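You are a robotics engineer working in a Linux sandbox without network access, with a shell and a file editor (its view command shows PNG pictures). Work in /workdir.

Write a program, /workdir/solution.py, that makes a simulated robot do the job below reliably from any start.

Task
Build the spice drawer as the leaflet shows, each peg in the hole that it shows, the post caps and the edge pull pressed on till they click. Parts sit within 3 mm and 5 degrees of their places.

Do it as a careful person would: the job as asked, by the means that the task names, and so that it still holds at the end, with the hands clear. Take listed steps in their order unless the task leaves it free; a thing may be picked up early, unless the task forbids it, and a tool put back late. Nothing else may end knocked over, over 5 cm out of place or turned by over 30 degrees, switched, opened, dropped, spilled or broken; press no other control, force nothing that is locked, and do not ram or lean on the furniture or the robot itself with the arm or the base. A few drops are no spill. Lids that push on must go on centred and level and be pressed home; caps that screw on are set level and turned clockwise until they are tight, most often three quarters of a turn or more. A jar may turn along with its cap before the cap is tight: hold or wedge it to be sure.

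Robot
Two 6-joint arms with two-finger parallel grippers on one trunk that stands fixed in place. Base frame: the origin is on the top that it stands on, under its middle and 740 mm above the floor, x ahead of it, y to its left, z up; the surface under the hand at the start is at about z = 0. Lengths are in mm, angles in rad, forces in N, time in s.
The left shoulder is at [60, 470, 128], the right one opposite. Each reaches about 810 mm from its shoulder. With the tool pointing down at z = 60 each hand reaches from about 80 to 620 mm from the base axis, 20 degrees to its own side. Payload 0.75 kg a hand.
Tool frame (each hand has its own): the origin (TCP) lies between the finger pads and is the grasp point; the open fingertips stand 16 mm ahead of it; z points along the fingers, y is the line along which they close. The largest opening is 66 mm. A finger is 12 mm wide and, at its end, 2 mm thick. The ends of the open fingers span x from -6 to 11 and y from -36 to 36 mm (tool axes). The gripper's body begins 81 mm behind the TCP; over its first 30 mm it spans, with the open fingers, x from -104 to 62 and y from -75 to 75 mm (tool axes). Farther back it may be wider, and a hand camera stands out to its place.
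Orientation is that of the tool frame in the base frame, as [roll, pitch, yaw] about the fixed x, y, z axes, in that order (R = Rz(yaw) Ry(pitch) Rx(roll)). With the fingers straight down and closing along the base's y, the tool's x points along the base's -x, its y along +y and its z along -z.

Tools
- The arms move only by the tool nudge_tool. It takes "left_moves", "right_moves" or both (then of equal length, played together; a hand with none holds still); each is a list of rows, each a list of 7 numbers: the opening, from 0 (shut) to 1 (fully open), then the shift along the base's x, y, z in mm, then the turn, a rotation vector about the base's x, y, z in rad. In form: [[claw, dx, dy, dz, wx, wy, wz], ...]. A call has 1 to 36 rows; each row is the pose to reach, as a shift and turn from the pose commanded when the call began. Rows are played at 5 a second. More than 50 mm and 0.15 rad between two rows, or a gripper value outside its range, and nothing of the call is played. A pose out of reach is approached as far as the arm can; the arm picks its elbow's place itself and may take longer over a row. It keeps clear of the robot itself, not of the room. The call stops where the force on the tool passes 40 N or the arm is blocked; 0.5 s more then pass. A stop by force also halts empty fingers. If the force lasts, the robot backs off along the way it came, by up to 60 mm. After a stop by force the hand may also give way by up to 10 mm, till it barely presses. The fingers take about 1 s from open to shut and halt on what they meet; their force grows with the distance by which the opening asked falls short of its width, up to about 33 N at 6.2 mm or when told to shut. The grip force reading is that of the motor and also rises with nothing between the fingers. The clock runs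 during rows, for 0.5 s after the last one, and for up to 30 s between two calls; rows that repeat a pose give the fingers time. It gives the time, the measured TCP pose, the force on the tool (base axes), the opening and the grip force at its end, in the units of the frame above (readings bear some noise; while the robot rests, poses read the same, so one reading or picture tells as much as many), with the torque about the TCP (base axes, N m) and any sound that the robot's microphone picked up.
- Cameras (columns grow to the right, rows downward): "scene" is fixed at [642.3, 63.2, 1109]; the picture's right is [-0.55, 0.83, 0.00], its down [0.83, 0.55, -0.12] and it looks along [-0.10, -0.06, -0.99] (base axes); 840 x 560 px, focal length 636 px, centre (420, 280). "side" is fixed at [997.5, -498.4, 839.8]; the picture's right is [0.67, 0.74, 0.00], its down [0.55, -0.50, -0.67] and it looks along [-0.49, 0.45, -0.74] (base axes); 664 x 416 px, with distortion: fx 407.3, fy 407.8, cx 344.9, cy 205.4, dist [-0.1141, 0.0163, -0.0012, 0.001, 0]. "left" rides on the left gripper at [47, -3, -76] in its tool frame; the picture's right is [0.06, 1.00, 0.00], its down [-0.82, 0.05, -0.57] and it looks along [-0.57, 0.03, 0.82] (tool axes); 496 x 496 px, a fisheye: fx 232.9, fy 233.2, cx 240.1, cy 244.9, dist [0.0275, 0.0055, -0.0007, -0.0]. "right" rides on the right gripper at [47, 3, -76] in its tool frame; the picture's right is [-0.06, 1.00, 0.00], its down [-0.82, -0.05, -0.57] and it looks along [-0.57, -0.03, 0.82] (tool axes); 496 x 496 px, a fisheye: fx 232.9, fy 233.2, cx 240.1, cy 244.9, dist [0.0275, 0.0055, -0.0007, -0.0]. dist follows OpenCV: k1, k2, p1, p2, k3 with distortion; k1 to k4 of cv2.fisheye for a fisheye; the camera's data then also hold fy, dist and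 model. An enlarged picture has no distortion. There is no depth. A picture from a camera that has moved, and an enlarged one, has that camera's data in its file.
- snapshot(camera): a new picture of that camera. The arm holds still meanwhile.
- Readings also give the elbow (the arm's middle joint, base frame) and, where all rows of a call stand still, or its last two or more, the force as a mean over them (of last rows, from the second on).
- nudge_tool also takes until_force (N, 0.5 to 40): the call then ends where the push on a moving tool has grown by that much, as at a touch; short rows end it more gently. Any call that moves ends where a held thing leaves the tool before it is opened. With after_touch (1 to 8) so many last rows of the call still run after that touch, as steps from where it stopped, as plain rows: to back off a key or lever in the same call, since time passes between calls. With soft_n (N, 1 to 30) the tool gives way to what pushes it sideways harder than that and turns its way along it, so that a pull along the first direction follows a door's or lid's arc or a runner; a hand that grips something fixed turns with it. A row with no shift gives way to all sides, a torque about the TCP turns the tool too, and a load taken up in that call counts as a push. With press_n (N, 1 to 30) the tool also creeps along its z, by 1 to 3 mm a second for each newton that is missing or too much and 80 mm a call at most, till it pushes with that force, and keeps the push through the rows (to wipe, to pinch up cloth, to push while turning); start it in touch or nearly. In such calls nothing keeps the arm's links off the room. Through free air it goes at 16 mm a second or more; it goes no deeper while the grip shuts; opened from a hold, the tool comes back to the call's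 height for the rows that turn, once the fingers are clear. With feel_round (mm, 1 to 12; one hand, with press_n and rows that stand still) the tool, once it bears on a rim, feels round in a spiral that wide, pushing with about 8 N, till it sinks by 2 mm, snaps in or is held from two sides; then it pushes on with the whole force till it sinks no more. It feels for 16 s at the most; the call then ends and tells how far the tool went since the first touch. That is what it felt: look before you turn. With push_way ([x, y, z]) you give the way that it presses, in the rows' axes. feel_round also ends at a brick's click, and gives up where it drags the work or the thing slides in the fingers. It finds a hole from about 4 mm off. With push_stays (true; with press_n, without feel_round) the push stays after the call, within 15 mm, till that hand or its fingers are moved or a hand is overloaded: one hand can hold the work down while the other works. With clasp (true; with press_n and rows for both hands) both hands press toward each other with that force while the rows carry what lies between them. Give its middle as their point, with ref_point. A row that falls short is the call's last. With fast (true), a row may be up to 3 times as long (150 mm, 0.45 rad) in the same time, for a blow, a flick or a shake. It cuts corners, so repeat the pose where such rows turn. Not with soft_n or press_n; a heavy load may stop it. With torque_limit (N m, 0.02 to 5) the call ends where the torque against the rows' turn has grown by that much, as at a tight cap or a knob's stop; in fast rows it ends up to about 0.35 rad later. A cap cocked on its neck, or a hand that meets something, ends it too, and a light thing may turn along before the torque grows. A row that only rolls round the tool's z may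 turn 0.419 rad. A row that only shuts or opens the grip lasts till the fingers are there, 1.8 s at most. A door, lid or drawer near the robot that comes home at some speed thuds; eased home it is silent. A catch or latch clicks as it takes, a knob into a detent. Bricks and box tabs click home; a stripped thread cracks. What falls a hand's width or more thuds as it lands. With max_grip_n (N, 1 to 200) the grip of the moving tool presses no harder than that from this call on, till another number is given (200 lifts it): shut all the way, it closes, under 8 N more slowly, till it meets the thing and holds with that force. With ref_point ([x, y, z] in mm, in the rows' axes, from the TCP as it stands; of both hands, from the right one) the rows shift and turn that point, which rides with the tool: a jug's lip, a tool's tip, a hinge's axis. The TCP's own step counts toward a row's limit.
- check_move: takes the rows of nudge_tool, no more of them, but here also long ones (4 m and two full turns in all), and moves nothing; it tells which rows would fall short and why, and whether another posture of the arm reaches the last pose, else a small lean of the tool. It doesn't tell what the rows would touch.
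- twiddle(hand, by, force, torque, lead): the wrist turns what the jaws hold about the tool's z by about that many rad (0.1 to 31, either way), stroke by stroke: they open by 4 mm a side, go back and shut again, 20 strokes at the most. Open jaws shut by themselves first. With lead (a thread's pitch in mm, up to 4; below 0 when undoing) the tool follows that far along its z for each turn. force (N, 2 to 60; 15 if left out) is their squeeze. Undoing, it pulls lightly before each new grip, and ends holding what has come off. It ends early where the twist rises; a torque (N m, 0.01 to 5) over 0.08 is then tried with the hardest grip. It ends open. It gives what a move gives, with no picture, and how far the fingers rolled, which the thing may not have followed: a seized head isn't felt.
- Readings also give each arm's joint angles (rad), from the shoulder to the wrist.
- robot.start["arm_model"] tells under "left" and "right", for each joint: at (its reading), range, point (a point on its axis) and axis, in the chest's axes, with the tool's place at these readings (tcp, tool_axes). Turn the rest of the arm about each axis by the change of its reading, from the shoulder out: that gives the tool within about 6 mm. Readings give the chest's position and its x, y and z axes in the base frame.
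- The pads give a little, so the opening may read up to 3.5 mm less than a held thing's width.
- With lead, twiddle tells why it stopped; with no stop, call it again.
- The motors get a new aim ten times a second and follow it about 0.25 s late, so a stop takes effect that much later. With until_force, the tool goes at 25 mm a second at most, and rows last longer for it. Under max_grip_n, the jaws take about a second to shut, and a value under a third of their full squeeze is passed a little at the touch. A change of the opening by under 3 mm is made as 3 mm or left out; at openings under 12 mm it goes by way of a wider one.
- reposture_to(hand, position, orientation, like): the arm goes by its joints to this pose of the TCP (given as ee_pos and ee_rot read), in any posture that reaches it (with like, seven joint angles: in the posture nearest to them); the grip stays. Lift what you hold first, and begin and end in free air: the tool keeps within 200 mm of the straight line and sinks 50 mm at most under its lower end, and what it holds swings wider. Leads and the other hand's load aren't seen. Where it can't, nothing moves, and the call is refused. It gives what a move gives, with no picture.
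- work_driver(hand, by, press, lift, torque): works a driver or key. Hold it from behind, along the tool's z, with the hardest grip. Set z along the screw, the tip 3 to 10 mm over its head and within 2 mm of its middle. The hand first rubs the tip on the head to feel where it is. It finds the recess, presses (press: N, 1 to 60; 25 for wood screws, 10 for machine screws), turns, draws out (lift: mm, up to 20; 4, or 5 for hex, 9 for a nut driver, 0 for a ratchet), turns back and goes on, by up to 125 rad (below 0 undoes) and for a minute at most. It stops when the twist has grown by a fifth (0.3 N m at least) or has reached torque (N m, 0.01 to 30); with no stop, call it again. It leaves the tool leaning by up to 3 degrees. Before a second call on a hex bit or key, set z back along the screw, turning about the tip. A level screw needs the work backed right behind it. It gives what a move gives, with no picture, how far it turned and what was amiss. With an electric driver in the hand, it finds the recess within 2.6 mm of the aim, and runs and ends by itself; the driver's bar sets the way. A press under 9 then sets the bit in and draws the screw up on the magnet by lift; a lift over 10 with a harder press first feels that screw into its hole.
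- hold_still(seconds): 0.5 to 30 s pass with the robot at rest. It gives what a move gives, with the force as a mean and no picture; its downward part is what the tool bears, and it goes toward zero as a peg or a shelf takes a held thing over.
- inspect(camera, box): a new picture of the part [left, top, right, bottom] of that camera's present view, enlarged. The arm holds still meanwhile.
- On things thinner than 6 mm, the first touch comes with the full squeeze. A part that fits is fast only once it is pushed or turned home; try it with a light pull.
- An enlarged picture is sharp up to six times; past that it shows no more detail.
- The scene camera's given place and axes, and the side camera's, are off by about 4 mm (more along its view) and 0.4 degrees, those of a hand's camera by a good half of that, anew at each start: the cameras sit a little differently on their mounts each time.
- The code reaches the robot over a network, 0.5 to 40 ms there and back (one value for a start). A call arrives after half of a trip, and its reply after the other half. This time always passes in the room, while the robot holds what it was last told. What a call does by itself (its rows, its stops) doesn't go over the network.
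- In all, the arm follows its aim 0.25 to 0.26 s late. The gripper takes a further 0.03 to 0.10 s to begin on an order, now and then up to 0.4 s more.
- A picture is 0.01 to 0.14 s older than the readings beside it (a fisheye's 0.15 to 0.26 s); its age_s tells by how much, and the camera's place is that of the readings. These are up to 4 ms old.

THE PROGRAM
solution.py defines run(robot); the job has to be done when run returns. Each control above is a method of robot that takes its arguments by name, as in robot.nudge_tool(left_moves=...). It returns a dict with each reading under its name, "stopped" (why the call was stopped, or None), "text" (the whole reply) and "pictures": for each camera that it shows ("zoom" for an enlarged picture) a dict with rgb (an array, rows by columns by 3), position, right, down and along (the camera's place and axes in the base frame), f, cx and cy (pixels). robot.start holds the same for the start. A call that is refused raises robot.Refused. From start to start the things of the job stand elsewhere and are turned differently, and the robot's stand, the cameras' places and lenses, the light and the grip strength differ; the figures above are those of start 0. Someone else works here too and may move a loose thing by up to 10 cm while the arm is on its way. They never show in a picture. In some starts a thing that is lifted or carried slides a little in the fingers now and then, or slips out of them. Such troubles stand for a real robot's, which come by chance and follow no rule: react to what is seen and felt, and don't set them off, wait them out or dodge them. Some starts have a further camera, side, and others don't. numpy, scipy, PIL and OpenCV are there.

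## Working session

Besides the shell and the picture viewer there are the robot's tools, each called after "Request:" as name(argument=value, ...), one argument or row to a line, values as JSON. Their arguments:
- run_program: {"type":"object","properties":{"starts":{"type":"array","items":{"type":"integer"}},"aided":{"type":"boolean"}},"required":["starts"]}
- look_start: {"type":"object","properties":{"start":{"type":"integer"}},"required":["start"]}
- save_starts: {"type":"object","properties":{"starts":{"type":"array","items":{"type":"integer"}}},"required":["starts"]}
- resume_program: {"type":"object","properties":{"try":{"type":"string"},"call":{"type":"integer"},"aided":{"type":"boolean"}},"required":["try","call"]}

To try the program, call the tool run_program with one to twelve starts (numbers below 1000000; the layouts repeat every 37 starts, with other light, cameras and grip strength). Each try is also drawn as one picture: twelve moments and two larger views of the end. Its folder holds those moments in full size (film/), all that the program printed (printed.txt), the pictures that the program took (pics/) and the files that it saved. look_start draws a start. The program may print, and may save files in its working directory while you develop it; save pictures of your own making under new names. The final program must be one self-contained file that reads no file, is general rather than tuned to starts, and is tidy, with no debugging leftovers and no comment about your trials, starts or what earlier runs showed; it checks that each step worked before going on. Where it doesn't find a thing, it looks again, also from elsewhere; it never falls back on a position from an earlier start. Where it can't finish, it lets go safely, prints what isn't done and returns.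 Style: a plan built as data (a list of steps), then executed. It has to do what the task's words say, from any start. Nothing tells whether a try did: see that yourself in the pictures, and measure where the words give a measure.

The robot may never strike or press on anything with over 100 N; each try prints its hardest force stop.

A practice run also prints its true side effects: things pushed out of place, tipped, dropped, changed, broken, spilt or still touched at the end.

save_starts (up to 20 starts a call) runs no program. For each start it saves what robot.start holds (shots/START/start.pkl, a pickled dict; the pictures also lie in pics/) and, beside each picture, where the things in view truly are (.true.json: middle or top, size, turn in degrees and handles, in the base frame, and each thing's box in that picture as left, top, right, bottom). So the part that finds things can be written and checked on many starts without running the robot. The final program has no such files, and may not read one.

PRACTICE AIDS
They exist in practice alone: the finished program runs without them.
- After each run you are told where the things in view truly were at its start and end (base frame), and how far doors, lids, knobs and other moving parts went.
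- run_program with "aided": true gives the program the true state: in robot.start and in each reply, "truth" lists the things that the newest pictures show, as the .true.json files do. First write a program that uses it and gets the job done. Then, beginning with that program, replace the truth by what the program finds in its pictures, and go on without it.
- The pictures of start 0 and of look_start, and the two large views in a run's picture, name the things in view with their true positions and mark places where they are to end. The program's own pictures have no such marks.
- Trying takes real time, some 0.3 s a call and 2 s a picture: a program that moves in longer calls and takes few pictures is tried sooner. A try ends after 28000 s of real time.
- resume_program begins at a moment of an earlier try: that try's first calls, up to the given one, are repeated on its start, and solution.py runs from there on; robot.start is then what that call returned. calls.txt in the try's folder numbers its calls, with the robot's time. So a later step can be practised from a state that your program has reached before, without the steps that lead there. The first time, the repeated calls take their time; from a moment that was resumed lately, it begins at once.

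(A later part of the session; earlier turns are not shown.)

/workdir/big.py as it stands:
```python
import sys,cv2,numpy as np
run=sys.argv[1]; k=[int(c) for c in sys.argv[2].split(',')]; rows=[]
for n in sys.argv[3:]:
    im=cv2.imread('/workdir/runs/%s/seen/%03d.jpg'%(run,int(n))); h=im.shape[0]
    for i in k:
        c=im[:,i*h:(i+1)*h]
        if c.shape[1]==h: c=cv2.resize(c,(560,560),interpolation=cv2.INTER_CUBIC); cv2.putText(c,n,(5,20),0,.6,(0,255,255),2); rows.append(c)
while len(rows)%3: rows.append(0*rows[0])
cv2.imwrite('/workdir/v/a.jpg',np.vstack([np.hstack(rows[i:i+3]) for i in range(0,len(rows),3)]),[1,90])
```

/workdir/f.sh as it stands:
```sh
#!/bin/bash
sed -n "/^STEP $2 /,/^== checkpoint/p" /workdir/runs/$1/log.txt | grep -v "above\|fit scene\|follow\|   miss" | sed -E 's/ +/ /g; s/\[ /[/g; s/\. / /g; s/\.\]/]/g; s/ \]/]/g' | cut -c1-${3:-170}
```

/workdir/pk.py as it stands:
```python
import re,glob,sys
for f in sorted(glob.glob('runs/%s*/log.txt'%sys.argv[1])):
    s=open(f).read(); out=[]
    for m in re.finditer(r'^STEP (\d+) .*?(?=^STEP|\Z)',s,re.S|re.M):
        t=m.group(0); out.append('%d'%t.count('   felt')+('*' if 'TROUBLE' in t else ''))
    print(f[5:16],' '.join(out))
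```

Request:
run_program(
  starts=[65,66,67,68,69,70,71,72,73,74,75,76],
  aided=true,
)

```text
start 65: the program ran to its end; ended at 2723 s after 1958 calls; force stops 0; side effects: none; picture: runs/041_start65/film.png
truly, at the start (base frame, mm): drawer bottom middle [490.0, 1.0, 11.0], turned 87.0 degrees; corner post middle [400.0, 205.0, 52.0], turned 88.0 degrees; corner post middle [402.0, 259.0, 52.0], turned 88.0 degrees; corner post middle [404.0, 313.0, 52.0], turned 88.0 degrees; corner post middle [406.0, 367.0, 52.0], turned 88.0 degrees; jar peg middle [681.0, -31.0, 34.0], turned 38.0 degrees; jar peg middle [472.0, 256.0, 41.0], turned 88.0 degrees; jar peg middle [474.0, 310.0, 41.0], turned 88.0 degrees; jar peg middle [328.0, 270.0, 34.0], turned 168.0 degrees; short divider middle [625.0, -410.0, 36.0], turned 90.0 degrees; short divider middle [625.0, -260.0, 36.0], turned 90.0 degrees; long divider middle [572.0, -335.0, 36.0], turned 90.0 degrees; plain side panel middle [525.0, -335.0, 44.0], turned 90.0 degrees; ribbed side panel middle [477.0, -335.0, 44.0], turned 90.0 degrees; back panel middle [427.0, -335.0, 44.0], turned 90.0 degrees; oak front panel middle [284.0, -394.0, 35.0], turned -52.0 degrees
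truly, at the end (base frame, mm): drawer bottom middle [470.0, -7.0, 11.0], turned 77.0 degrees; corner post middle [336.0, -109.0, 55.0], turned -13.0 degrees; corner post middle [393.0, 141.0, 55.0], turned -103.0 degrees; corner post middle [603.0, 93.0, 55.0], turned 167.0 degrees; corner post middle [546.0, -156.0, 55.0], turned 77.0 degrees; jar peg middle [541.0, 8.0, 44.0], turned 88.0 degrees; jar peg middle [420.0, 69.0, 44.0], turned -116.0 degrees; jar peg middle [455.0, 26.0, 44.0], turned -179.0 degrees; jar peg middle [513.0, 83.0, 44.0], turned 66.0 degrees; short divider middle [421.0, -62.0, 49.0], turned 77.0 degrees; short divider middle [489.0, -78.0, 49.0], turned 77.0 degrees; long divider middle [466.0, -10.0, 49.0], turned 167.0 degrees; plain side panel middle [498.0, 117.0, 57.0], turned 167.0 degrees; ribbed side panel middle [441.0, -130.0, 57.0], turned 167.0 degrees; back panel middle [366.0, 15.0, 57.0], turned 77.0 degrees; oak front panel middle [572.0, -32.0, 57.0], turned 77.0 degrees
Trying again, as the oak front panel stands the other way round.
Trying again, as the cap isn't where it was.
reached 99

start 66: the program ran to its end; ended at 3095 s after 2098 calls; force stops 0; side effects: none; picture: runs/041_start66/film.png
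truly, at the start (base frame, mm): drawer bottom middle [478.0, -14.0, 11.0], turned 83.0 degrees; corner post middle [410.0, 194.0, 52.0], turned 90.0 degrees; corner post middle [410.0, 248.0, 52.0], turned 90.0 degrees; corner post middle [410.0, 302.0, 52.0], turned 90.0 degrees; corner post middle [410.0, 356.0, 52.0], turned 90.0 degrees; jar peg middle [196.0, 386.0, 34.0], turned -107.0 degrees; jar peg middle [480.0, 248.0, 41.0], turned 90.0 degrees; jar peg middle [480.0, 302.0, 41.0], turned 90.0 degrees; jar peg middle [683.0, 280.0, 34.0], turned -59.0 degrees; short divider middle [625.0, -410.0, 36.0], turned 90.0 degrees; short divider middle [625.0, -260.0, 36.0], turned 90.0 degrees; long divider middle [572.0, -335.0, 36.0], turned 90.0 degrees; plain side panel middle [525.0, -335.0, 44.0], turned 90.0 degrees; ribbed side panel middle [477.0, -335.0, 44.0], turned 90.0 degrees; back panel middle [427.0, -335.0, 44.0], turned 90.0 degrees; oak front panel middle [372.0, -335.0, 44.0], turned 90.0 degrees
truly, at the end (base frame, mm): drawer bottom middle [462.0, -31.0, 11.0], turned 84.0 degrees; corner post middle [368.0, 108.0, 55.0], turned -96.0 degrees; corner post middle [341.0, -147.0, 55.0], turned -6.0 degrees; corner post middle [583.0, 85.0, 55.0], turned 172.0 degrees; corner post middle [556.0, -170.0, 55.0], turned 84.0 degrees; jar peg middle [494.0, 65.0, 44.0], turned -12.0 degrees; jar peg middle [403.0, 40.0, 44.0], turned -94.0 degrees; jar peg middle [443.0, 1.0, 44.0], turned -94.0 degrees; jar peg middle [531.0, -8.0, 44.0], turned -47.0 degrees; short divider middle [489.0, -98.0, 49.0], turned 84.0 degrees; short divider middle [420.0, -91.0, 49.0], turned 84.0 degrees; long divider middle [458.0, -33.0, 49.0], turned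 174.0 degrees; plain side panel middle [475.0, 96.0, 57.0], turned 174.0 degrees; ribbed side panel middle [448.0, -156.0, 57.0], turned 174.0 degrees; back panel middle [356.0, -20.0, 57.0], turned 84.0 degrees; oak front panel middle [567.0, -43.0, 57.0], turned 84.0 degrees
Trying again, as the peg met with too much force.
Trying again, as there is no way to get a peg to its place.
Trying again, as things aren't where they were.
Trying again, as no clear way for the right arm.
Trying again, as the oak front panel didn't go home.
Trying again, as the drawer bottom slipped from between the fingertips.
reached 99

start 67: the program ran to its end; ended at 976 s after 716 calls; force stops 0; side effects: dr peg0 on the floor; picture: runs/041_start67/film.png
truly, at the start (base frame, mm): drawer bottom middle [486.0, -59.0, 11.0], turned 88.0 degrees; corner post middle [408.0, 144.0, 52.0], turned 92.0 degrees; corner post middle [407.0, 198.0, 52.0], turned 92.0 degrees; corner post middle [405.0, 252.0, 52.0], turned 92.0 degrees; corner post middle [404.0, 306.0, 52.0], turned 92.0 degrees; jar peg middle [670.0, 17.0, 34.0], turned -133.0 degrees; jar peg middle [477.0, 200.0, 41.0], turned 91.0 degrees; jar peg middle [475.0, 254.0, 41.0], turned 91.0 degrees; jar peg middle [173.0, 161.0, 34.0], turned 58.0 degrees; short divider middle [625.0, -460.0, 36.0], turned 90.0 degrees; short divider middle [625.0, -310.0, 36.0], turned 90.0 degrees; long divider middle [572.0, -385.0, 36.0], turned 90.0 degrees; plain side panel middle [525.0, -385.0, 44.0], turned 90.0 degrees; ribbed side panel middle [477.0, -385.0, 44.0], turned 90.0 degrees; back panel middle [427.0, -385.0, 44.0], turned 90.0 degrees; oak front panel middle [372.0, -385.0, 44.0],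 turned 90.0 degrees
truly, at the end (base frame, mm): drawer bottom middle [485.0, -59.0, 11.0], turned 88.0 degrees; corner post middle [408.0, 144.0, 52.0], turned 92.0 degrees; corner post middle [407.0, 198.0, 52.0], turned 92.0 degrees; corner post middle [406.0, 252.0, 52.0], turned 92.0 degrees; corner post middle [404.0, 306.0, 52.0], turned 92.0 degrees; jar peg middle [907.0, 64.0, -731.0], turned -98.0 degrees; jar peg middle [421.0, 8.0, 44.0], turned 97.0 degrees; jar peg middle [464.0, -28.0, 44.0], turned -170.0 degrees; jar peg middle [510.0, 38.0, 44.0], turned 40.0 degrees; short divider middle [625.0, -460.0, 36.0], turned 90.0 degrees; short divider middle [625.0, -310.0, 36.0], turned 90.0 degrees; long divider middle [572.0, -385.0, 36.0], turned 90.0 degrees; plain side panel middle [525.0, -385.0, 44.0], turned 90.0 degrees; ribbed side panel middle [477.0, -385.0, 44.0], turned 90.0 degrees; back panel middle [427.0, -385.0, 44.0], turned 90.0 degrees; oak front panel middle [372.0, -385.0, 44.0], turned 90.0 degrees
Trying again, as the cap isn't where it was.
Trying again, as no clear way for the left arm.
Trying again, as no clear way for the left arm.
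Trying again, as no clear way for the left arm.
Trying again, as the peg didn't stay in its place.
Trying again, as the peg wasn't found.
Trying again, as the peg wasn't found.
Trying again, as the peg wasn't found.
Trying again, as the peg wasn't found.
 2595, in advance
    step.do(cell)
    ~~~~~~~^^^^^^
  File "solution.py", line 2067, in do
    seek(cell, self.kind, find_part)
    ~~~~^^^^^^^^^^^^^^^^^^^^^^^^^^^^
  File "solution.py", line 1641, in seek
    raise Trouble(f"the {kind.name} wasn't found")
<run_path>.Trouble: the peg wasn't found

start 68: the program ran to its end; ended at 2546 s after 1656 calls; force stops 0; side effects: none; picture: runs/041_start68/film.png
truly, at the start (base frame, mm): drawer bottom middle [500.0, -70.0, 11.0], turned 90.0 degrees; corner post middle [410.0, 144.0, 52.0], turned 90.0 degrees; corner post middle [410.0, 198.0, 52.0], turned 90.0 degrees; corner post middle [410.0, 252.0, 52.0], turned 90.0 degrees; corner post middle [410.0, 306.0, 52.0], turned 90.0 degrees; jar peg middle [648.0, -99.0, 34.0], turned -65.0 degrees; jar peg middle [480.0, 198.0, 41.0], turned 90.0 degrees; jar peg middle [480.0, 252.0, 41.0], turned 90.0 degrees; jar peg middle [413.0, 374.0, 34.0], turned -120.0 degrees; short divider middle [625.0, -460.0, 36.0], turned 90.0 degrees; short divider middle [625.0, -310.0, 36.0], turned 90.0 degrees; long divider middle [572.0, -385.0, 36.0], turned 90.0 degrees; plain side panel middle [525.0, -385.0, 44.0], turned 90.0 degrees; ribbed side panel middle [477.0, -385.0, 44.0], turned 90.0 degrees; back panel middle [427.0, -385.0, 44.0], turned 90.0 degrees; oak front panel middle [372.0, -385.0, 44.0], turned 90.0 degrees
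truly, at the end (base frame, mm): drawer bottom middle [480.0, -62.0, 11.0], turned 75.0 degrees; corner post middle [408.0, 89.0, 55.0], turned -105.0 degrees; corner post middle [342.0, -158.0, 55.0], turned -15.0 degrees; corner post middle [617.0, 34.0, 55.0], turned 164.0 degrees; corner post middle [551.0, -214.0, 55.0], turned 75.0 degrees; jar peg middle [551.0, -50.0, 44.0], turned -63.0 degrees; jar peg middle [432.0, 17.0, 44.0], turned 109.0 degrees; jar peg middle [466.0, -27.0, 44.0], turned 154.0 degrees; jar peg middle [526.0, 27.0, 44.0], turned -14.0 degrees; short divider middle [496.0, -133.0, 49.0], turned 75.0 degrees; short divider middle [429.0, -115.0, 49.0], turned 75.0 degrees; long divider middle [475.0, -64.0, 49.0], turned 165.0 degrees; plain side panel middle [512.0, 62.0, 57.0], turned 165.0 degrees; ribbed side panel middle [446.0, -183.0, 57.0], turned 165.0 degrees; back panel middle [377.0, -35.0, 57.0], turned 75.0 degrees; oak front panel middle [582.0, -90.0, 57.0], turned 75.0 degrees
Trying again, as the left arm met something.
reached 99

start 69: the program ran to its end; ended at 2733 s after 1719 calls; force stops 0; side effects: none; picture: runs/041_start69/film.png
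truly, at the start (base frame, mm): drawer bottom middle [500.0, -38.0, 11.0], turned 89.0 degrees; corner post middle [410.0, 194.0, 52.0], turned 90.0 degrees; corner post middle [410.0, 248.0, 52.0], turned 90.0 degrees; corner post middle [410.0, 302.0, 52.0], turned 90.0 degrees; corner post middle [410.0, 356.0, 52.0], turned 90.0 degrees; jar peg middle [328.0, 379.0, 34.0], turned 44.0 degrees; jar peg middle [480.0, 248.0, 41.0], turned 90.0 degrees; jar peg middle [480.0, 302.0, 41.0], turned 90.0 degrees; jar peg middle [521.0, 476.0, 34.0], turned 142.0 degrees; short divider middle [625.0, -410.0, 36.0], turned 90.0 degrees; short divider middle [625.0, -260.0, 36.0], turned 90.0 degrees; long divider middle [572.0, -335.0, 36.0], turned 90.0 degrees; plain side panel middle [525.0, -335.0, 44.0], turned 90.0 degrees; ribbed side panel middle [478.0, -335.0, 44.0], turned 90.0 degrees; back panel middle [428.0, -335.0, 44.0], turned 90.0 degrees; oak front panel middle [372.0, -335.0, 44.0], turned 90.0 degrees
truly, at the end (base frame, mm): drawer bottom middle [476.0, -15.0, 11.0], turned 106.0 degrees; corner post middle [336.0, 78.0, 55.0], turned -74.0 degrees; corner post middle [408.0, -169.0, 55.0], turned 16.0 degrees; corner post middle [543.0, 138.0, 55.0], turned -164.0 degrees; corner post middle [615.0, -108.0, 55.0], turned 108.0 degrees; jar peg middle [530.0, 32.0, 44.0], turned 148.0 degrees; jar peg middle [395.0, 28.0, 44.0], turned -74.0 degrees; jar peg middle [446.0, 7.0, 44.0], turned -45.0 degrees; jar peg middle [470.0, 85.0, 44.0], turned -112.0 degrees; short divider middle [459.0, -87.0, 49.0], turned 106.0 degrees; short divider middle [527.0, -67.0, 49.0], turned 106.0 degrees; long divider middle [473.0, -18.0, 49.0], turned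 -163.0 degrees; plain side panel middle [439.0, 108.0, 57.0], turned -164.0 degrees; ribbed side panel middle [510.0, -136.0, 57.0], turned -164.0 degrees; back panel middle [374.0, -46.0, 57.0], turned 106.0 degrees; oak front panel middle [576.0, 15.0, 57.0], turned 106.0 degrees
Trying again, as the cap isn't where it was.
Trying again, as the cap has slid too far in the fingers.
Trying again, as there is no way to get a cap to its place.
reached 99

start 70: the program ran to its end; ended at 744 s after 530 calls; force stops 0; side effects: none; picture: runs/041_start70/film.png
truly, at the start (base frame, mm): drawer bottom middle [480.0, -31.0, 11.0], turned 89.0 degrees; corner post middle [408.0, 192.0, 52.0], turned 90.0 degrees; corner post middle [408.0, 246.0, 52.0], turned 90.0 degrees; corner post middle [408.0, 300.0, 52.0], turned 90.0 degrees; corner post middle [408.0, 354.0, 52.0], turned 90.0 degrees; jar peg middle [642.0, 78.0, 34.0], turned -110.0 degrees; jar peg middle [478.0, 246.0, 41.0], turned 90.0 degrees; jar peg middle [478.0, 300.0, 41.0], turned 90.0 degrees; jar peg middle [274.0, 292.0, 34.0], turned 71.0 degrees; short divider middle [625.0, -410.0, 36.0], turned 90.0 degrees; short divider middle [625.0, -260.0, 36.0], turned 90.0 degrees; long divider middle [572.0, -335.0, 36.0], turned 90.0 degrees; plain side panel middle [525.0, -335.0, 44.0], turned 90.0 degrees; ribbed side panel middle [477.0, -335.0, 44.0], turned 90.0 degrees; back panel middle [427.0, -335.0, 44.0], turned 90.0 degrees; oak front panel middle [224.0, -394.0, 35.0], turned -64.0 degrees
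truly, at the end (base frame, mm): drawer bottom middle [479.0, -32.0, 11.0], turned 90.0 degrees; corner post middle [408.0, 192.0, 52.0], turned 90.0 degrees; corner post middle [408.0, 246.0, 52.0], turned 90.0 degrees; corner post middle [408.0, 300.0, 52.0], turned 90.0 degrees; corner post middle [408.0, 354.0, 52.0], turned 90.0 degrees; jar peg middle [577.0, -46.0, 31.0], turned 85.0 degrees; jar peg middle [413.0, 32.0, 44.0], turned 102.0 degrees; jar peg middle [457.0, -3.0, 44.0], turned -146.0 degrees; jar peg middle [501.0, 66.0, 44.0], turned -102.0 degrees; short divider middle [625.0, -410.0, 36.0], turned 90.0 degrees; short divider middle [625.0, -260.0, 36.0], turned 90.0 degrees; long divider middle [572.0, -335.0, 36.0], turned 90.0 degrees; plain side panel middle [525.0, -335.0, 44.0], turned 90.0 degrees; ribbed side panel middle [477.0, -335.0, 44.0], turned 90.0 degrees; back panel middle [427.0, -335.0, 44.0], turned 90.0 degrees; oak front panel middle [224.0, -394.0, 35.0], turned -64.0 degrees
Trying again, as the peg didn't stay in its place.
Trying again, as there is no way to get a peg to its place.
Trying again, as there is no way to get a peg to its place.
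Trying again, as there is no way to get a peg to its place.
Trying again, as there is no way to get a peg to its place.
Trying again, as there is no way to get a peg to its place.
ard(part)] or parts), self)
                   ~~~~~^^^^^^^^^^^^^^^^^^^^^^^^^^^^^^^^^^^^^^^^^^^^^^^^^^^^^^^^^^^^^^^^^^^^^^
  File "solution.py", line 1971, in fetch
    raise NoWay(f"there is no way to get a {step.kind.name} to its place")
<run_path>.NoWay: there is no way to get a peg to its place

start 71: the program ran to its end; ended at 706 s after 552 calls; force stops 0; side effects: none; picture: runs/041_start71/film.png
truly, at the start (base frame, mm): drawer bottom middle [488.0, -78.0, 11.0], turned 93.0 degrees; corner post middle [410.0, 144.0, 52.0], turned 90.0 degrees; corner post middle [410.0, 198.0, 52.0], turned 90.0 degrees; corner post middle [410.0, 252.0, 52.0], turned 90.0 degrees; corner post middle [410.0, 306.0, 52.0], turned 90.0 degrees; jar peg middle [676.0, -19.0, 34.0], turned -57.0 degrees; jar peg middle [480.0, 198.0, 41.0], turned 90.0 degrees; jar peg middle [480.0, 252.0, 41.0], turned 90.0 degrees; jar peg middle [643.0, 69.0, 34.0], turned -109.0 degrees; short divider middle [625.0, -460.0, 36.0], turned 90.0 degrees; short divider middle [625.0, -310.0, 36.0], turned 90.0 degrees; long divider middle [572.0, -385.0, 36.0], turned 90.0 degrees; plain side panel middle [525.0, -385.0, 44.0], turned 90.0 degrees; ribbed side panel middle [477.0, -385.0, 44.0], turned 90.0 degrees; back panel middle [427.0, -385.0, 44.0], turned 90.0 degrees; oak front panel middle [372.0, -385.0, 44.0], turned 90.0 degrees
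truly, at the end (base frame, mm): drawer bottom middle [464.0, -66.0, 11.0], turned 77.0 degrees; corner post middle [410.0, 144.0, 52.0], turned 90.0 degrees; corner post middle [410.0, 198.0, 52.0], turned 90.0 degrees; corner post middle [410.0, 252.0, 52.0], turned 90.0 degrees; corner post middle [410.0, 306.0, 52.0], turned 90.0 degrees; jar peg middle [676.0, -19.0, 34.0], turned -57.0 degrees; jar peg middle [413.0, 11.0, 44.0], turned 110.0 degrees; jar peg middle [448.0, -32.0, 44.0], turned 154.0 degrees; jar peg middle [507.0, 25.0, 44.0], turned -161.0 degrees; short divider middle [625.0, -460.0, 36.0], turned 90.0 degrees; short divider middle [625.0, -310.0, 36.0], turned 90.0 degrees; long divider middle [572.0, -385.0, 36.0], turned 90.0 degrees; plain side panel middle [525.0, -385.0, 44.0], turned 90.0 degrees; ribbed side panel middle [477.0, -385.0, 44.0], turned 90.0 degrees; back panel middle [427.0, -385.0, 44.0], turned 90.0 degrees; oak front panel middle [372.0, -385.0, 44.0], turned 90.0 degrees
Trying again, as there is no way to get a peg to its place.
Trying again, as there is no way to get a peg to its place.
Trying again, as there is no way to get a peg to its place.
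Trying again, as there is no way to get a peg to its place.
Trying again, as there is no way to get a peg to its place.
ard(part)] or parts), self)
                   ~~~~~^^^^^^^^^^^^^^^^^^^^^^^^^^^^^^^^^^^^^^^^^^^^^^^^^^^^^^^^^^^^^^^^^^^^^^
  File "solution.py", line 1971, in fetch
    raise NoWay(f"there is no way to get a {step.kind.name} to its place")
<run_path>.NoWay: there is no way to get a peg to its place

start 72: the program ran to its end; ended at 3103 s after 2117 calls; force stops 0; side effects: none; picture: runs/041_start72/film.png
truly, at the start (base frame, mm): drawer bottom middle [491.0, 61.0, 11.0], turned 89.0 degrees; corner post middle [410.0, 294.0, 52.0], turned 90.0 degrees; corner post middle [410.0, 348.0, 52.0], turned 90.0 degrees; corner post middle [410.0, 402.0, 52.0], turned 90.0 degrees; corner post middle [410.0, 456.0, 52.0], turned 90.0 degrees; jar peg middle [530.0, 233.0, 34.0], turned -4.0 degrees; jar peg middle [480.0, 348.0, 41.0], turned 90.0 degrees; jar peg middle [480.0, 402.0, 41.0], turned 90.0 degrees; jar peg middle [687.0, 367.0, 34.0], turned 14.0 degrees; short divider middle [625.0, -310.0, 36.0], turned 90.0 degrees; short divider middle [625.0, -160.0, 36.0], turned 90.0 degrees; long divider middle [572.0, -235.0, 36.0], turned 90.0 degrees; plain side panel middle [525.0, -235.0, 44.0], turned 90.0 degrees; ribbed side panel middle [477.0, -235.0, 44.0], turned 90.0 degrees; back panel middle [427.0, -235.0, 44.0], turned 90.0 degrees; oak front panel middle [284.0, -280.0, 41.0], turned 30.0 degrees
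truly, at the end (base frame, mm): drawer bottom middle [468.0, 48.0, 11.0], turned 101.0 degrees; corner post middle [503.0, 224.0, 11.0], turned -95.0 degrees; corner post middle [338.0, 154.0, 55.0], turned -80.0 degrees; corner post middle [385.0, -97.0, 55.0], turned 11.0 degrees; corner post middle [598.0, -57.0, 55.0], turned 101.0 degrees; jar peg middle [527.0, 90.0, 44.0], turned 62.0 degrees; jar peg middle [391.0, 100.0, 44.0], turned -135.0 degrees; jar peg middle [441.0, 74.0, 44.0], turned -154.0 degrees; jar peg middle [472.0, 149.0, 44.0], turned -82.0 degrees; short divider middle [444.0, -20.0, 49.0], turned 101.0 degrees; short divider middle [513.0, -8.0, 49.0], turned 101.0 degrees; long divider middle [464.0, 49.0, 49.0], turned -167.0 degrees; plain side panel middle [444.0, 174.0, 57.0], turned -170.0 degrees; ribbed side panel middle [491.0, -75.0, 57.0], turned -169.0 degrees; back panel middle [364.0, 29.0, 57.0], turned 101.0 degrees; oak front panel middle [570.0, 75.0, 57.0], turned 100.0 degrees
Trying again, as the right arm met something.
Trying again, as the peg didn't stay in its place.
Trying again, as there is no way to get a peg to its place.
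Trying again, as the oak front panel didn't go home.
Trying again, as the oak front panel didn't go home.
Trying again, as the left arm fell short.
Trying again, as the cap didn't stay in its place.
Trying again, as the cap didn't stay in its place.
Trying again, as the fingers didn't close on the cap.
Trying again, as the left arm fell short.
arm.go(T, speed=6)
    ~~~~~~^^^^^^^^^^^^
  File "solution.py", line 1296, in go
    self.glide(self.line(poses, speed))
    ~~~~~~~~~~^^^^^^^^^^^^^^^^^^^^^^^^^
  File "solution.py", line 1285, in glide
    raise Trouble(f"the {self.hand} arm fell short")
<run_path>.Trouble: the left arm fell short

start 73: the program ran to its end; ended at 2713 s after 1785 calls; force stops 0; side effects: none; picture: runs/041_start73/film.png
truly, at the start (base frame, mm): drawer bottom middle [496.0, -40.0, 11.0], turned 92.0 degrees; corner post middle [403.0, 191.0, 52.0], turned 91.0 degrees; corner post middle [402.0, 245.0, 52.0], turned 91.0 degrees; corner post middle [401.0, 299.0, 52.0], turned 91.0 degrees; corner post middle [400.0, 353.0, 52.0], turned 91.0 degrees; jar peg middle [413.0, 433.0, 34.0], turned -109.0 degrees; jar peg middle [472.0, 245.0, 41.0], turned 91.0 degrees; jar peg middle [471.0, 299.0, 41.0], turned 91.0 degrees; jar peg middle [664.0, 98.0, 34.0], turned 159.0 degrees; short divider middle [625.0, -410.0, 36.0], turned 90.0 degrees; short divider middle [625.0, -260.0, 36.0], turned 90.0 degrees; long divider middle [572.0, -335.0, 36.0], turned 90.0 degrees; plain side panel middle [525.0, -335.0, 44.0], turned 90.0 degrees; ribbed side panel middle [477.0, -335.0, 44.0], turned 90.0 degrees; back panel middle [427.0, -335.0, 44.0], turned 90.0 degrees; oak front panel middle [291.0, -389.0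, 40.0], turned -127.0 degrees
truly, at the end (base frame, mm): drawer bottom middle [474.0, -22.0, 11.0], turned 76.0 degrees; corner post middle [401.0, 129.0, 55.0], turned -104.0 degrees; corner post middle [338.0, -119.0, 55.0], turned -14.0 degrees; corner post middle [611.0, 75.0, 55.0], turned 165.0 degrees; corner post middle [547.0, -173.0, 55.0], turned 76.0 degrees; jar peg middle [545.0, -9.0, 44.0], turned -32.0 degrees; jar peg middle [426.0, 56.0, 44.0], turned 80.0 degrees; jar peg middle [460.0, 13.0, 44.0], turned 178.0 degrees; jar peg middle [520.0, 68.0, 44.0], turned 100.0 degrees; short divider middle [424.0, -75.0, 49.0], turned 76.0 degrees; short divider middle [492.0, -93.0, 49.0], turned 76.0 degrees; long divider middle [470.0, -24.0, 49.0], turned 166.0 degrees; plain side panel middle [505.0, 102.0, 57.0], turned 166.0 degrees; ribbed side panel middle [442.0, -143.0, 57.0], turned 165.0 degrees; back panel middle [371.0, 4.0, 57.0], turned 76.0 degrees; oak front panel middle [576.0, -48.0, 57.0], turned 75.0 degrees
Trying again, as the drawer bottom slipped from between the fingertips.
Trying again, as the long divider isn't where it was.
reached 99

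start 74: the program ran to its end; ended at 2619 s after 1777 calls; force stops 0; side effects: none; picture: runs/041_start74/film.png
truly, at the start (base frame, mm): drawer bottom middle [489.0, -21.0, 11.0], turned 89.0 degrees; corner post middle [401.0, 197.0, 52.0], turned 91.0 degrees; corner post middle [401.0, 251.0, 52.0], turned 91.0 degrees; corner post middle [401.0, 305.0, 52.0], turned 91.0 degrees; corner post middle [400.0, 359.0, 52.0], turned 91.0 degrees; jar peg middle [304.0, 250.0, 34.0], turned 107.0 degrees; jar peg middle [471.0, 251.0, 41.0], turned 90.0 degrees; jar peg middle [471.0, 305.0, 41.0], turned 90.0 degrees; jar peg middle [619.0, 429.0, 34.0], turned -92.0 degrees; short divider middle [625.0, -410.0, 36.0], turned 90.0 degrees; short divider middle [625.0, -260.0, 36.0], turned 90.0 degrees; long divider middle [572.0, -335.0, 36.0], turned 90.0 degrees; plain side panel middle [525.0, -335.0, 44.0], turned 90.0 degrees; ribbed side panel middle [477.0, -335.0, 44.0], turned 90.0 degrees; back panel middle [427.0, -335.0, 44.0], turned 90.0 degrees; oak front panel middle [372.0, -335.0, 44.0], turned 90.0 degrees
truly, at the end (base frame, mm): drawer bottom middle [468.0, -47.0, 11.0], turned 81.0 degrees; corner post middle [381.0, 96.0, 55.0], turned -99.0 degrees; corner post middle [342.0, -157.0, 55.0], turned -9.0 degrees; corner post middle [595.0, 63.0, 55.0], turned 169.0 degrees; corner post middle [555.0, -191.0, 55.0], turned 81.0 degrees; jar peg middle [505.0, 47.0, 44.0], turned 142.0 degrees; jar peg middle [413.0, 26.0, 44.0], turned 81.0 degrees; jar peg middle [451.0, -14.0, 44.0], turned -174.0 degrees; jar peg middle [538.0, -27.0, 44.0], turned -87.0 degrees; short divider middle [423.0, -105.0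, 49.0], turned 81.0 degrees; short divider middle [492.0, -116.0, 49.0], turned 81.0 degrees; long divider middle [464.0, -50.0, 49.0], turned 171.0 degrees; plain side panel middle [487.0, 79.0, 57.0], turned 171.0 degrees; ribbed side panel middle [448.0, -171.0, 57.0], turned 171.0 degrees; back panel middle [363.0, -32.0, 57.0], turned 81.0 degrees; oak front panel middle [572.0, -64.0, 57.0], turned 81.0 degrees
Trying again, as the long divider didn't go home.
Trying again, as things aren't where they were.
reached 99

start 75: the program ran to its end; ended at 1599 s after 1020 calls; force stops 0; side effects: none; picture: runs/041_start75/film.png
truly, at the start (base frame, mm): drawer bottom middle [512.0, -37.0, 11.0], turned 93.0 degrees; corner post middle [410.0, 194.0, 52.0], turned 90.0 degrees; corner post middle [410.0, 248.0, 52.0], turned 90.0 degrees; corner post middle [410.0, 302.0, 52.0], turned 90.0 degrees; corner post middle [410.0, 356.0, 52.0], turned 90.0 degrees; jar peg middle [500.0, 483.0, 34.0], turned -45.0 degrees; jar peg middle [480.0, 248.0, 41.0], turned 90.0 degrees; jar peg middle [480.0, 302.0, 41.0], turned 90.0 degrees; jar peg middle [583.0, 139.0, 34.0], turned -102.0 degrees; short divider middle [625.0, -410.0, 36.0], turned 90.0 degrees; short divider middle [625.0, -260.0, 36.0], turned 90.0 degrees; long divider middle [572.0, -335.0, 36.0], turned 90.0 degrees; plain side panel middle [525.0, -335.0, 44.0], turned 90.0 degrees; ribbed side panel middle [477.0, -335.0, 44.0], turned 90.0 degrees; back panel middle [427.0, -335.0, 44.0], turned 90.0 degrees; oak front panel middle [287.0, -360.0, 11.0], turned -97.0 degrees
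truly, at the end (base frame, mm): drawer bottom middle [488.0, -28.0, 11.0], turned 69.0 degrees; corner post middle [432.0, 130.0, 55.0], turned -111.0 degrees; corner post middle [342.0, -110.0, 55.0], turned -19.0 degrees; corner post middle [634.0, 54.0, 55.0], turned 159.0 degrees; corner post middle [544.0, -186.0, 55.0], turned 69.0 degrees; jar peg middle [560.0, -23.0, 44.0], turned 160.0 degrees; jar peg middle [449.0, 55.0, 44.0], turned 69.0 degrees; jar peg middle [478.0, 8.0, 44.0], turned 84.0 degrees; jar peg middle [543.0, 56.0, 44.0], turned -120.0 degrees; short divider middle [624.0, -410.0, 36.0], turned 90.0 degrees; short divider middle [624.0, -260.0, 36.0], turned 90.0 degrees; long divider middle [572.0, -335.0, 36.0], turned 90.0 degrees; plain side panel middle [533.0, 92.0, 57.0], turned 160.0 degrees; ribbed side panel middle [444.0, -145.0, 57.0], turned 159.0 degrees; back panel middle [427.0, -339.0, 44.0], turned 90.0 degrees; oak front panel middle [287.0, -360.0, 11.0], turned -97.0 degrees
Trying again, as the post can't be made out for the hand-over.
Trying again, as there is no way to get a oak front panel to its place.
Trying again, as there is no way to get a oak front panel to its place.
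Trying again, as there is no way to get a oak front panel to its place.
Trying again, as there is no way to get a oak front panel to its place.
Trying again, as there is no way to get a oak front panel to its place.
r parts), self)
                   ~~~~~^^^^^^^^^^^^^^^^^^^^^^^^^^^^^^^^^^^^^^^^^^^^^^^^^^^^^^^^^^^^^^^^^^^^^^
  File "solution.py", line 1971, in fetch
    raise NoWay(f"there is no way to get a {step.kind.name} to its place")
<run_path>.NoWay: there is no way to get a oak front panel to its place

start 76: the program ran to its end; ended at 1599 s after 1274 calls; force stops 0; side effects: none; picture: runs/041_start76/film.png
truly, at the start (base frame, mm): drawer bottom middle [504.0, 0.0, 11.0], turned 94.0 degrees; corner post middle [410.0, 194.0, 52.0], turned 90.0 degrees; corner post middle [410.0, 248.0, 52.0], turned 90.0 degrees; corner post middle [410.0, 302.0, 52.0], turned 90.0 degrees; corner post middle [410.0, 356.0, 52.0], turned 90.0 degrees; jar peg middle [666.0, 59.0, 34.0], turned -40.0 degrees; jar peg middle [480.0, 248.0, 41.0], turned 90.0 degrees; jar peg middle [480.0, 302.0, 41.0], turned 90.0 degrees; jar peg middle [258.0, 272.0, 34.0], turned -9.0 degrees; short divider middle [625.0, -410.0, 36.0], turned 90.0 degrees; short divider middle [625.0, -260.0, 36.0], turned 90.0 degrees; long divider middle [572.0, -335.0, 36.0], turned 90.0 degrees; plain side panel middle [525.0, -335.0, 44.0], turned 90.0 degrees; ribbed side panel middle [477.0, -335.0, 44.0], turned 90.0 degrees; back panel middle [427.0, -335.0, 44.0], turned 90.0 degrees; oak front panel middle [372.0, -335.0, 44.0], turned 90.0 degrees
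truly, at the end (base frame, mm): drawer bottom middle [474.0, -12.0, 11.0], turned 76.0 degrees; corner post middle [401.0, 138.0, 55.0], turned -104.0 degrees; corner post middle [338.0, -110.0, 55.0], turned -14.0 degrees; corner post middle [610.0, 86.0, 55.0], turned 166.0 degrees; corner post middle [548.0, -163.0, 55.0], turned 76.0 degrees; jar peg middle [545.0, 1.0, 44.0], turned -97.0 degrees; jar peg middle [425.0, 66.0, 44.0], turned 76.0 degrees; jar peg middle [460.0, 22.0, 44.0], turned 179.0 degrees; jar peg middle [519.0, 77.0, 44.0], turned 20.0 degrees; short divider middle [622.0, -410.0, 36.0], turned 90.0 degrees; short divider middle [622.0, -260.0, 36.0], turned 90.0 degrees; long divider middle [567.0, -335.0, 36.0], turned 90.0 degrees; plain side panel middle [522.0, -335.0, 44.0], turned 90.0 degrees; ribbed side panel middle [444.0, -135.0, 57.0], turned 166.0 degrees; back panel middle [427.0, -335.0, 44.0], turned 90.0 degrees; oak front panel middle [369.0, -335.0, 44.0], turned 90.0 degrees
Trying again, as the cap isn't where it was.
Trying again, as the ribbed side panel stands the other way round.
Trying again, as things aren't where they were.
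Trying again, as things aren't where they were.
Trying again, as things aren't where they were.
Trying again, as things aren't where they were.
Trying again, as things aren't where they were.
Trying again, as the fingers didn't close on the plain side panel.
Trying again, as the fingers didn't close on the plain side panel.
Trying again, as things aren't where they were.
Trying again, as things aren't where they were.
solution.py", line 1543, in from_hands
    return self.fit_views(pairs, free, used, offsets)  #dev
           ~~~~~~~~~~~~~~^^^^^^^^^^^^^^^^^^^^^^^^^^^^
  File "solution.py", line 1561, in fit_views
    raise Trouble("things aren't where they were")
<run_path>.Trouble: things aren't where they were
```

```bash
cd /workdir; ./py pk.py 041; for s in 65 66 67 68 69 70 71 72 73 74 75 76; do echo "-- $s"; grep "TROUBLE\|SNAG" runs/041_start$s/log.txt | awk '{k=$0; sub(/ call.*/,"",k); if(k==p){printf " %s",$NF} else {printf "\n%s",$0}; p=k} END{print ""}' | sed 's/TROUBLE/T/; s/the //g' | tail -n +2; done
```

```text
041_start65 0 2 1 1 2 1 1 1 1 0 3 4 4* 2 4 4 4 0 0* 0 0 0 0
041_start66 0 3 1 2 1 1 1 1 2 0 2* 1* 3 2 14* 4 5 4 4 0 0 0 0 0* 0
041_start67 0* 7 2 1* 1*
041_start68 0 3 1 2 1 1 1 1 1 0 2 5 3 3 4 4 4 0 0* 0 0 0 0
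041_start69 0 1 1 1 1 1 1 1 1 0 2 2 4 2 4 4 4 0 0* 0 0 0 0
041_start70 0 4 1 1 3* 0*
041_start71 0 1 1 1 0*
041_start72 0* 1 1 2* 1* 1 1 1 1 0 2 2 13* 2 5 4 4 0 0*
041_start73 0 1 4 1 1 1 1 1 1 0* 2 2 8 5 4* 4 4 0 0 0 0 0 0
041_start74 0 1 1 1 2 1 1 1 1 0 2 2 4 2 6* 4 4 0 0 0 0 0* 0
041_start75 0 1 1 1 1 1* 1 2 1 0 2 2 0*
041_start76 0* 1 1 3 2 1 1 1 1 0 3* 0*
-- 65
T oak front panel stands other way round call 960
T cap isn't where it was call 1586
-- 66
SNAG peg met with too much force call 692
T peg met with too much force call 698
T there is no way to get a peg to its place call 723
T things aren't where they were call 826
T no clear way for right arm call 843
SNAG oak front panel didn't go home call 1199
T oak front panel didn't go home call 1205
T drawer bottom slipped from between fingertips call 1986
-- 67
T cap isn't where it was call 68
T no clear way for left arm call 363 366 369
T peg didn't stay in its place call 509
T peg wasn't found call 556 596 635 675 715
-- 68
T left arm met something call 1411
-- 69
T cap isn't where it was call 1351
T cap has slid too far in fingers call 1388
T there is no way to get a cap to its place call 1513
-- 70
T peg didn't stay in its place call 372
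T there is no way to get a peg to its place call 459 473 487 501 515 529
-- 71
T there is no way to get a peg to its place call 450 483 509 523 537 551
-- 72
T right arm met something call 91
T peg didn't stay in its place call 314
T there is no way to get a peg to its place call 508
SNAG oak front panel didn't go home call 1099
T oak front panel didn't go home call 1105
SNAG oak front panel didn't go home call 1265
T oak front panel didn't go home call 1271
T left arm fell short call 1897
T cap didn't stay in its place call 1966 2034
T fingers didn't close on cap call 2082
T left arm fell short call 2113 2116
-- 73
T drawer bottom slipped from between fingertips call 645
T long divider isn't where it was call 1193
-- 74
SNAG long divider didn't go home call 1109
T long divider didn't go home call 1115
T things aren't where they were call 1693
-- 75
T post can't be made out for hand-over call 356
T there is no way to get a oak front panel to its place call 954 967 980 993 1006 1019
-- 76
T cap isn't where it was call 127
T ribbed side panel stands other way round call 812
T things aren't where they were call 854 896 938 980 1112
T fingers didn't close on plain side panel call 1162 1213
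T things aren't where they were call 1234 1252 1273
```

```bash
cd /workdir && ./f.sh 041_start70 4 190 | head -60
```

```text
STEP 4 the peg at (66, 30) on the drawer bottom
 route 2.5 [634.9 72.5 11.2] [('l', array([-2.4, 1.4, 47.7]), 'h-30 p0.79 r0')]
 #74 hand l drawer 0.88/317 peg 0.79/252 [1.3 -0.7 0.1 0.2 -0.2 0] err[-5.7 -6.2 -0.8] caml [0 0.2 0 -0.1 -0.1 0]
 #75 hand l drawer 0.86/303 peg 0.80/264 [-0.1 -0.1 0.1 -0 -0.1 0] err[-5.8 -6.3 -0.7] caml [0 -0.6 0.3 -0.2 -0.1 0]
 closed l 16.5 off [0.3 -0 -0 -0 0.2 -0] F 33.2
 watch 3.4 [-35.9 -130.4 102.5] y [0.5 0.9 -0]
 #76 hand l r drawer 0.91/686 peg 0.86/357 [-0 0.1 0.1 0.1 0 -0] err[-5.5 -6.1 0.4] caml [-0.6 0 0.1 0 0.1 0.2] camr [-3 0.4 0.8 -0.2 0.6 0.2]
 look [-2.2 -0.6 48.5] tilt [0.4 0 -0.1] F [-1.6 2 0.7] call 332
 lined [-0.3 -0.3 15] tilt [-0.2 0 0.1] F [0.2 -0.4 1.8] call 334
 #77 hand l r drawer 0.84/536 peg 0.84/401 [-0.7 0.2 0.3 -0.1 -0.3 -0] err[-5.8 -6.6 0.9] caml [-0.4 -0.2 0.4 0 0.1 -0] camr [1.4 -0.7 -0.9 -0.3 -0.4 -0.1]
 look [-0.5 -0.5 15] tilt [-0.5 -0.1 0.1] F [0.2 -0.4 1.8] call 338
 lined [-0.5 -0.4 12] tilt [0.1 -0.2 -0.1] F [-0.6 1.8 1.3] call 340
 lined [-0.6 1.4 12.7] tilt [0.3 0.4 0] F [-1.9 3.2 0.4] call 342
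 lined [1.4 -1.1 16.2] tilt [-0.1 -0.4 -0.1] F [-0.8 0.5 0.9] call 344
 felt [0.8 -0.9 11.5] tilt [-0.3 -0.5 -0] F [-2.4 3.4 5.3] call 345
 lined [-1 -0.4 16.1] tilt [-0.3 0.1 -0.2] F [0 0.2 1] call 347
 #78 hand l r drawer 0.86/545 peg 0.84/403 [0.1 0.2 -0 -0.1 -0.1 -0] err[-5.9 -6.3 1] caml [0.5 -0.2 -0.1 -0.2 -0.1 0] camr [-0.6 0 -0.4 -0 0 0]
 look [-0.5 -0.2 16.1] tilt [-0.4 -0.2 -0.3] F [0 0.2 1] call 351
 lined [0.3 0.4 13.6] tilt [-0.1 0.1 0.3] F [0.3 0.5 0.7] call 353
 lined [0 -0.4 14.6] tilt [-0.1 -0.3 -0.3] F [0.3 -0.1 0.6] call 355
 felt [0 -0.1 5.2] tilt [0.4 0.1 -0.1] F [1 -0.1 0.6] call 356
 #79 hand l r drawer 0.83/508 peg 0.82/350 [-0.1 0.2 0.1 -0 -0.3 -0] err[-5.4 -6.9 0.1] caml [-0.3 0 -0 0.1 0 -0.1] camr [0.1 -0.2 0.3 0 0.1 -0.1]
 look [-0.1 -0.4 5.2] tilt [0.3 -0.1 -0.1] F [1 -0.1 0.6] call 360
 home [-1.2 0.9 0.1] tilt [0.8 0.2 0.1] F [0.8 -0.9 7] call 361
 #80 hand l r drawer 0.80/449 peg 0.80/292 [-0.3 0.1 0.1 -0 -1.2 -0] err[-5.7 -6.2 -0.1] caml [0.5 -0.4 0.5 -0.2 -0.2 -0.2] camr [-0.5 0.2 0.1 0.1 0.2 0]
 look [0.1 0.1 0] tilt [-0.1 -0.9 -0.1] F [0.8 -0.9 7] call 365
 #81 hand l r drawer 0.88/658 peg 0.02/331 peg 0.12/438 [-0.2 0.3 1 -0.8 -0.6 -0] err[-36.7 38.3 13.9] caml [1.3 1.1 0.5 0.2 -0.2 0.3] camr [0.5 0.9 0.9 -0 -0.1 0.3]
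 seat peg 0.12/438 [-0.2 0.3 1 -0.8 -0.6 -0]
TROUBLE the peg didn't stay in its place call 372
 #82 at the trouble
 route 8.3 [472.7 69.1 30.9] [('l', array([0 , 11.2, 24.8]), 'h-90 p1.44 r1'), ('r', array([-0 , -2.8, 55.7]), 'h90 p0.79 r0')]
 #99 hand l drawer 0.86/588 peg 0.77/244 [-0.1 -0.1 -0.1 0.6 0.4 0.2] err[-6.7 -6.9 -0.5] caml [0.7 -1.7 -0.5 -0.5 -0.1 -0.2]
 #100 hand l drawer 0.89/564 peg 0.79/238 [0.2 -0.1 -0.1 0.1 0.1 -0.3] err[-6.4 -7 -0.6] caml [-0.6 1.5 0.3 0.4 0.2 0.2]
 closed l 16.5 off [-0.8 0.3 -2.5 -0 -0.2 -0.1] F 33.3
 #101 hand r peg 0.77/211 [-0.4 1.4 0.7 0.5 -0.8 0.1] err[-6.3 -7.9 1.7]
 #102 hand r peg 0.79/204 [-0 -0.3 -0.2 -0.2 -0.1 -0] err[-5.2 -7.6 0.4]
 closed r 16.5 off [1.2 -0.3 -0 -0.2 0.3 -0.3] F 32.8
 watch 4.3 [-34 131.1 103.4] y [-0.7 0.7 0]
 #103 hand r l drawer 0.89/1065 peg 0.88/367 [1.2 -0 -1.8 -0.1 1 0] err[-6.3 -6.3 0.5] camr [-0.5 0.4 0.3 -0.3 -0.1 0.1] caml [-1.5 -0.1 0.1 -0.1 0.1 0.1]
 look [0.9 1.4 48.6] tilt [-0.8 -0.2 -0.1] F [0 -0.4 0.2] call 429
 lined [0.1 -0.5 14.6] tilt [-0 0.2 0] F [0.2 0.1 1.6] call 431
 #104 hand r l drawer 0.86/978 peg 0.87/384 [-0.8 0 0.2 -0.2 -0.5 0] err[-6.8 -7 0.8] camr [1.1 0.5 0.6 0.3 -0.1 -0.2] caml [-0.3 -1.3 -1 -0.4 0.1 0.2]
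 look [-0.5 -0.4 14.9] tilt [0.2 -0.1 -0] F [0.2 0.1 1.6] call 435
 lined [0.1 -0.4 12.9] tilt [0.1 -0.4 0.1] F [-1 -0.8 1] call 437
 felt [-0.3 -0.6 4.1] tilt [-0.4 0 -0.1] F [-0.8 -1.4 1.5] call 438
 #105 hand r l drawer 0.83/955 peg 0.85/330 [-0.2 0 0.1 -0.2 -0.1 0] err[-6.6 -6.2 0.7] camr [-0.2 -0.3 0 0 0.1 0.1] caml [0.1 -0.1 -0.1 -0 -0.1 0]
 look [-0.3 -0.7 3.8] tilt [-0.2 0.1 -0] F [-0.8 -1.4 1.5] call 442
 home [-0.2 -1 0.4] tilt [-0.4 0.2 -0.3] F [-0.8 -0.2 7.2] call 443
 #106 hand r l drawer 0.84/975 peg 0.85/328 [-0.1 0 0.2 -0.2 -0.4 0] err[-6.6 -6.4 0.4] camr [-0.1 -0.1 0 -0 0 0] caml [-0.2 0 0.2 -0 -0 0]
 look [-0.3 -0.7 0.5] tilt [0.1 0.3 -0.2] F [-0.8 -0.2 7.2] call 447
 #107 hand r l drawer 0.85/997 peg 0.76/433 [-0.2 -0.3 0.3 0.5 -0.1 0] err[-6.6 -7.1 0.2] camr [-0.1 -0.5 0.8 -0.2 0 0] caml [-0.4 0.7 0.4 0.2 0.1 0]
 seat peg 0.76/433 [-0.2 -0.3 0.3 0.5 -0.1 0]
== checkpoint 04 call 456 robot time 654.0 real 851 cpu 106
STEP 4 the peg at (66, 30) on the drawer bottom
 stance [0 0 0 0 0 0] 53.6 room -0.0 as is 53.6
TROUBLE there is no way to get a peg to its place call 459
 #109 at the trouble
 stance [0 0 0 0 0 0] 54.7 room -0.0 as is 54.7
TROUBLE there is no way to get a peg to its place call 473
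 #119 at the trouble
```

```bash
cd /workdir && ./py big.py 041_start70 0,2,3 80 81; sed -n 362,374p runs/041_start70/calls.txt | cut -c1-250
```

```text
362 533.0 s snapshot
363 533.1 s inspect
364 533.1 s snapshot
365 533.1 s inspect
366 535.7 s nudge_tool
367 537.0 s nudge_tool
368 539.1 s nudge_tool
369 539.1 s snapshot
370 539.1 s inspect
371 539.1 s snapshot
372 539.2 s inspect
373 541.0 s inspect
374 542.3 s nudge_tool
```

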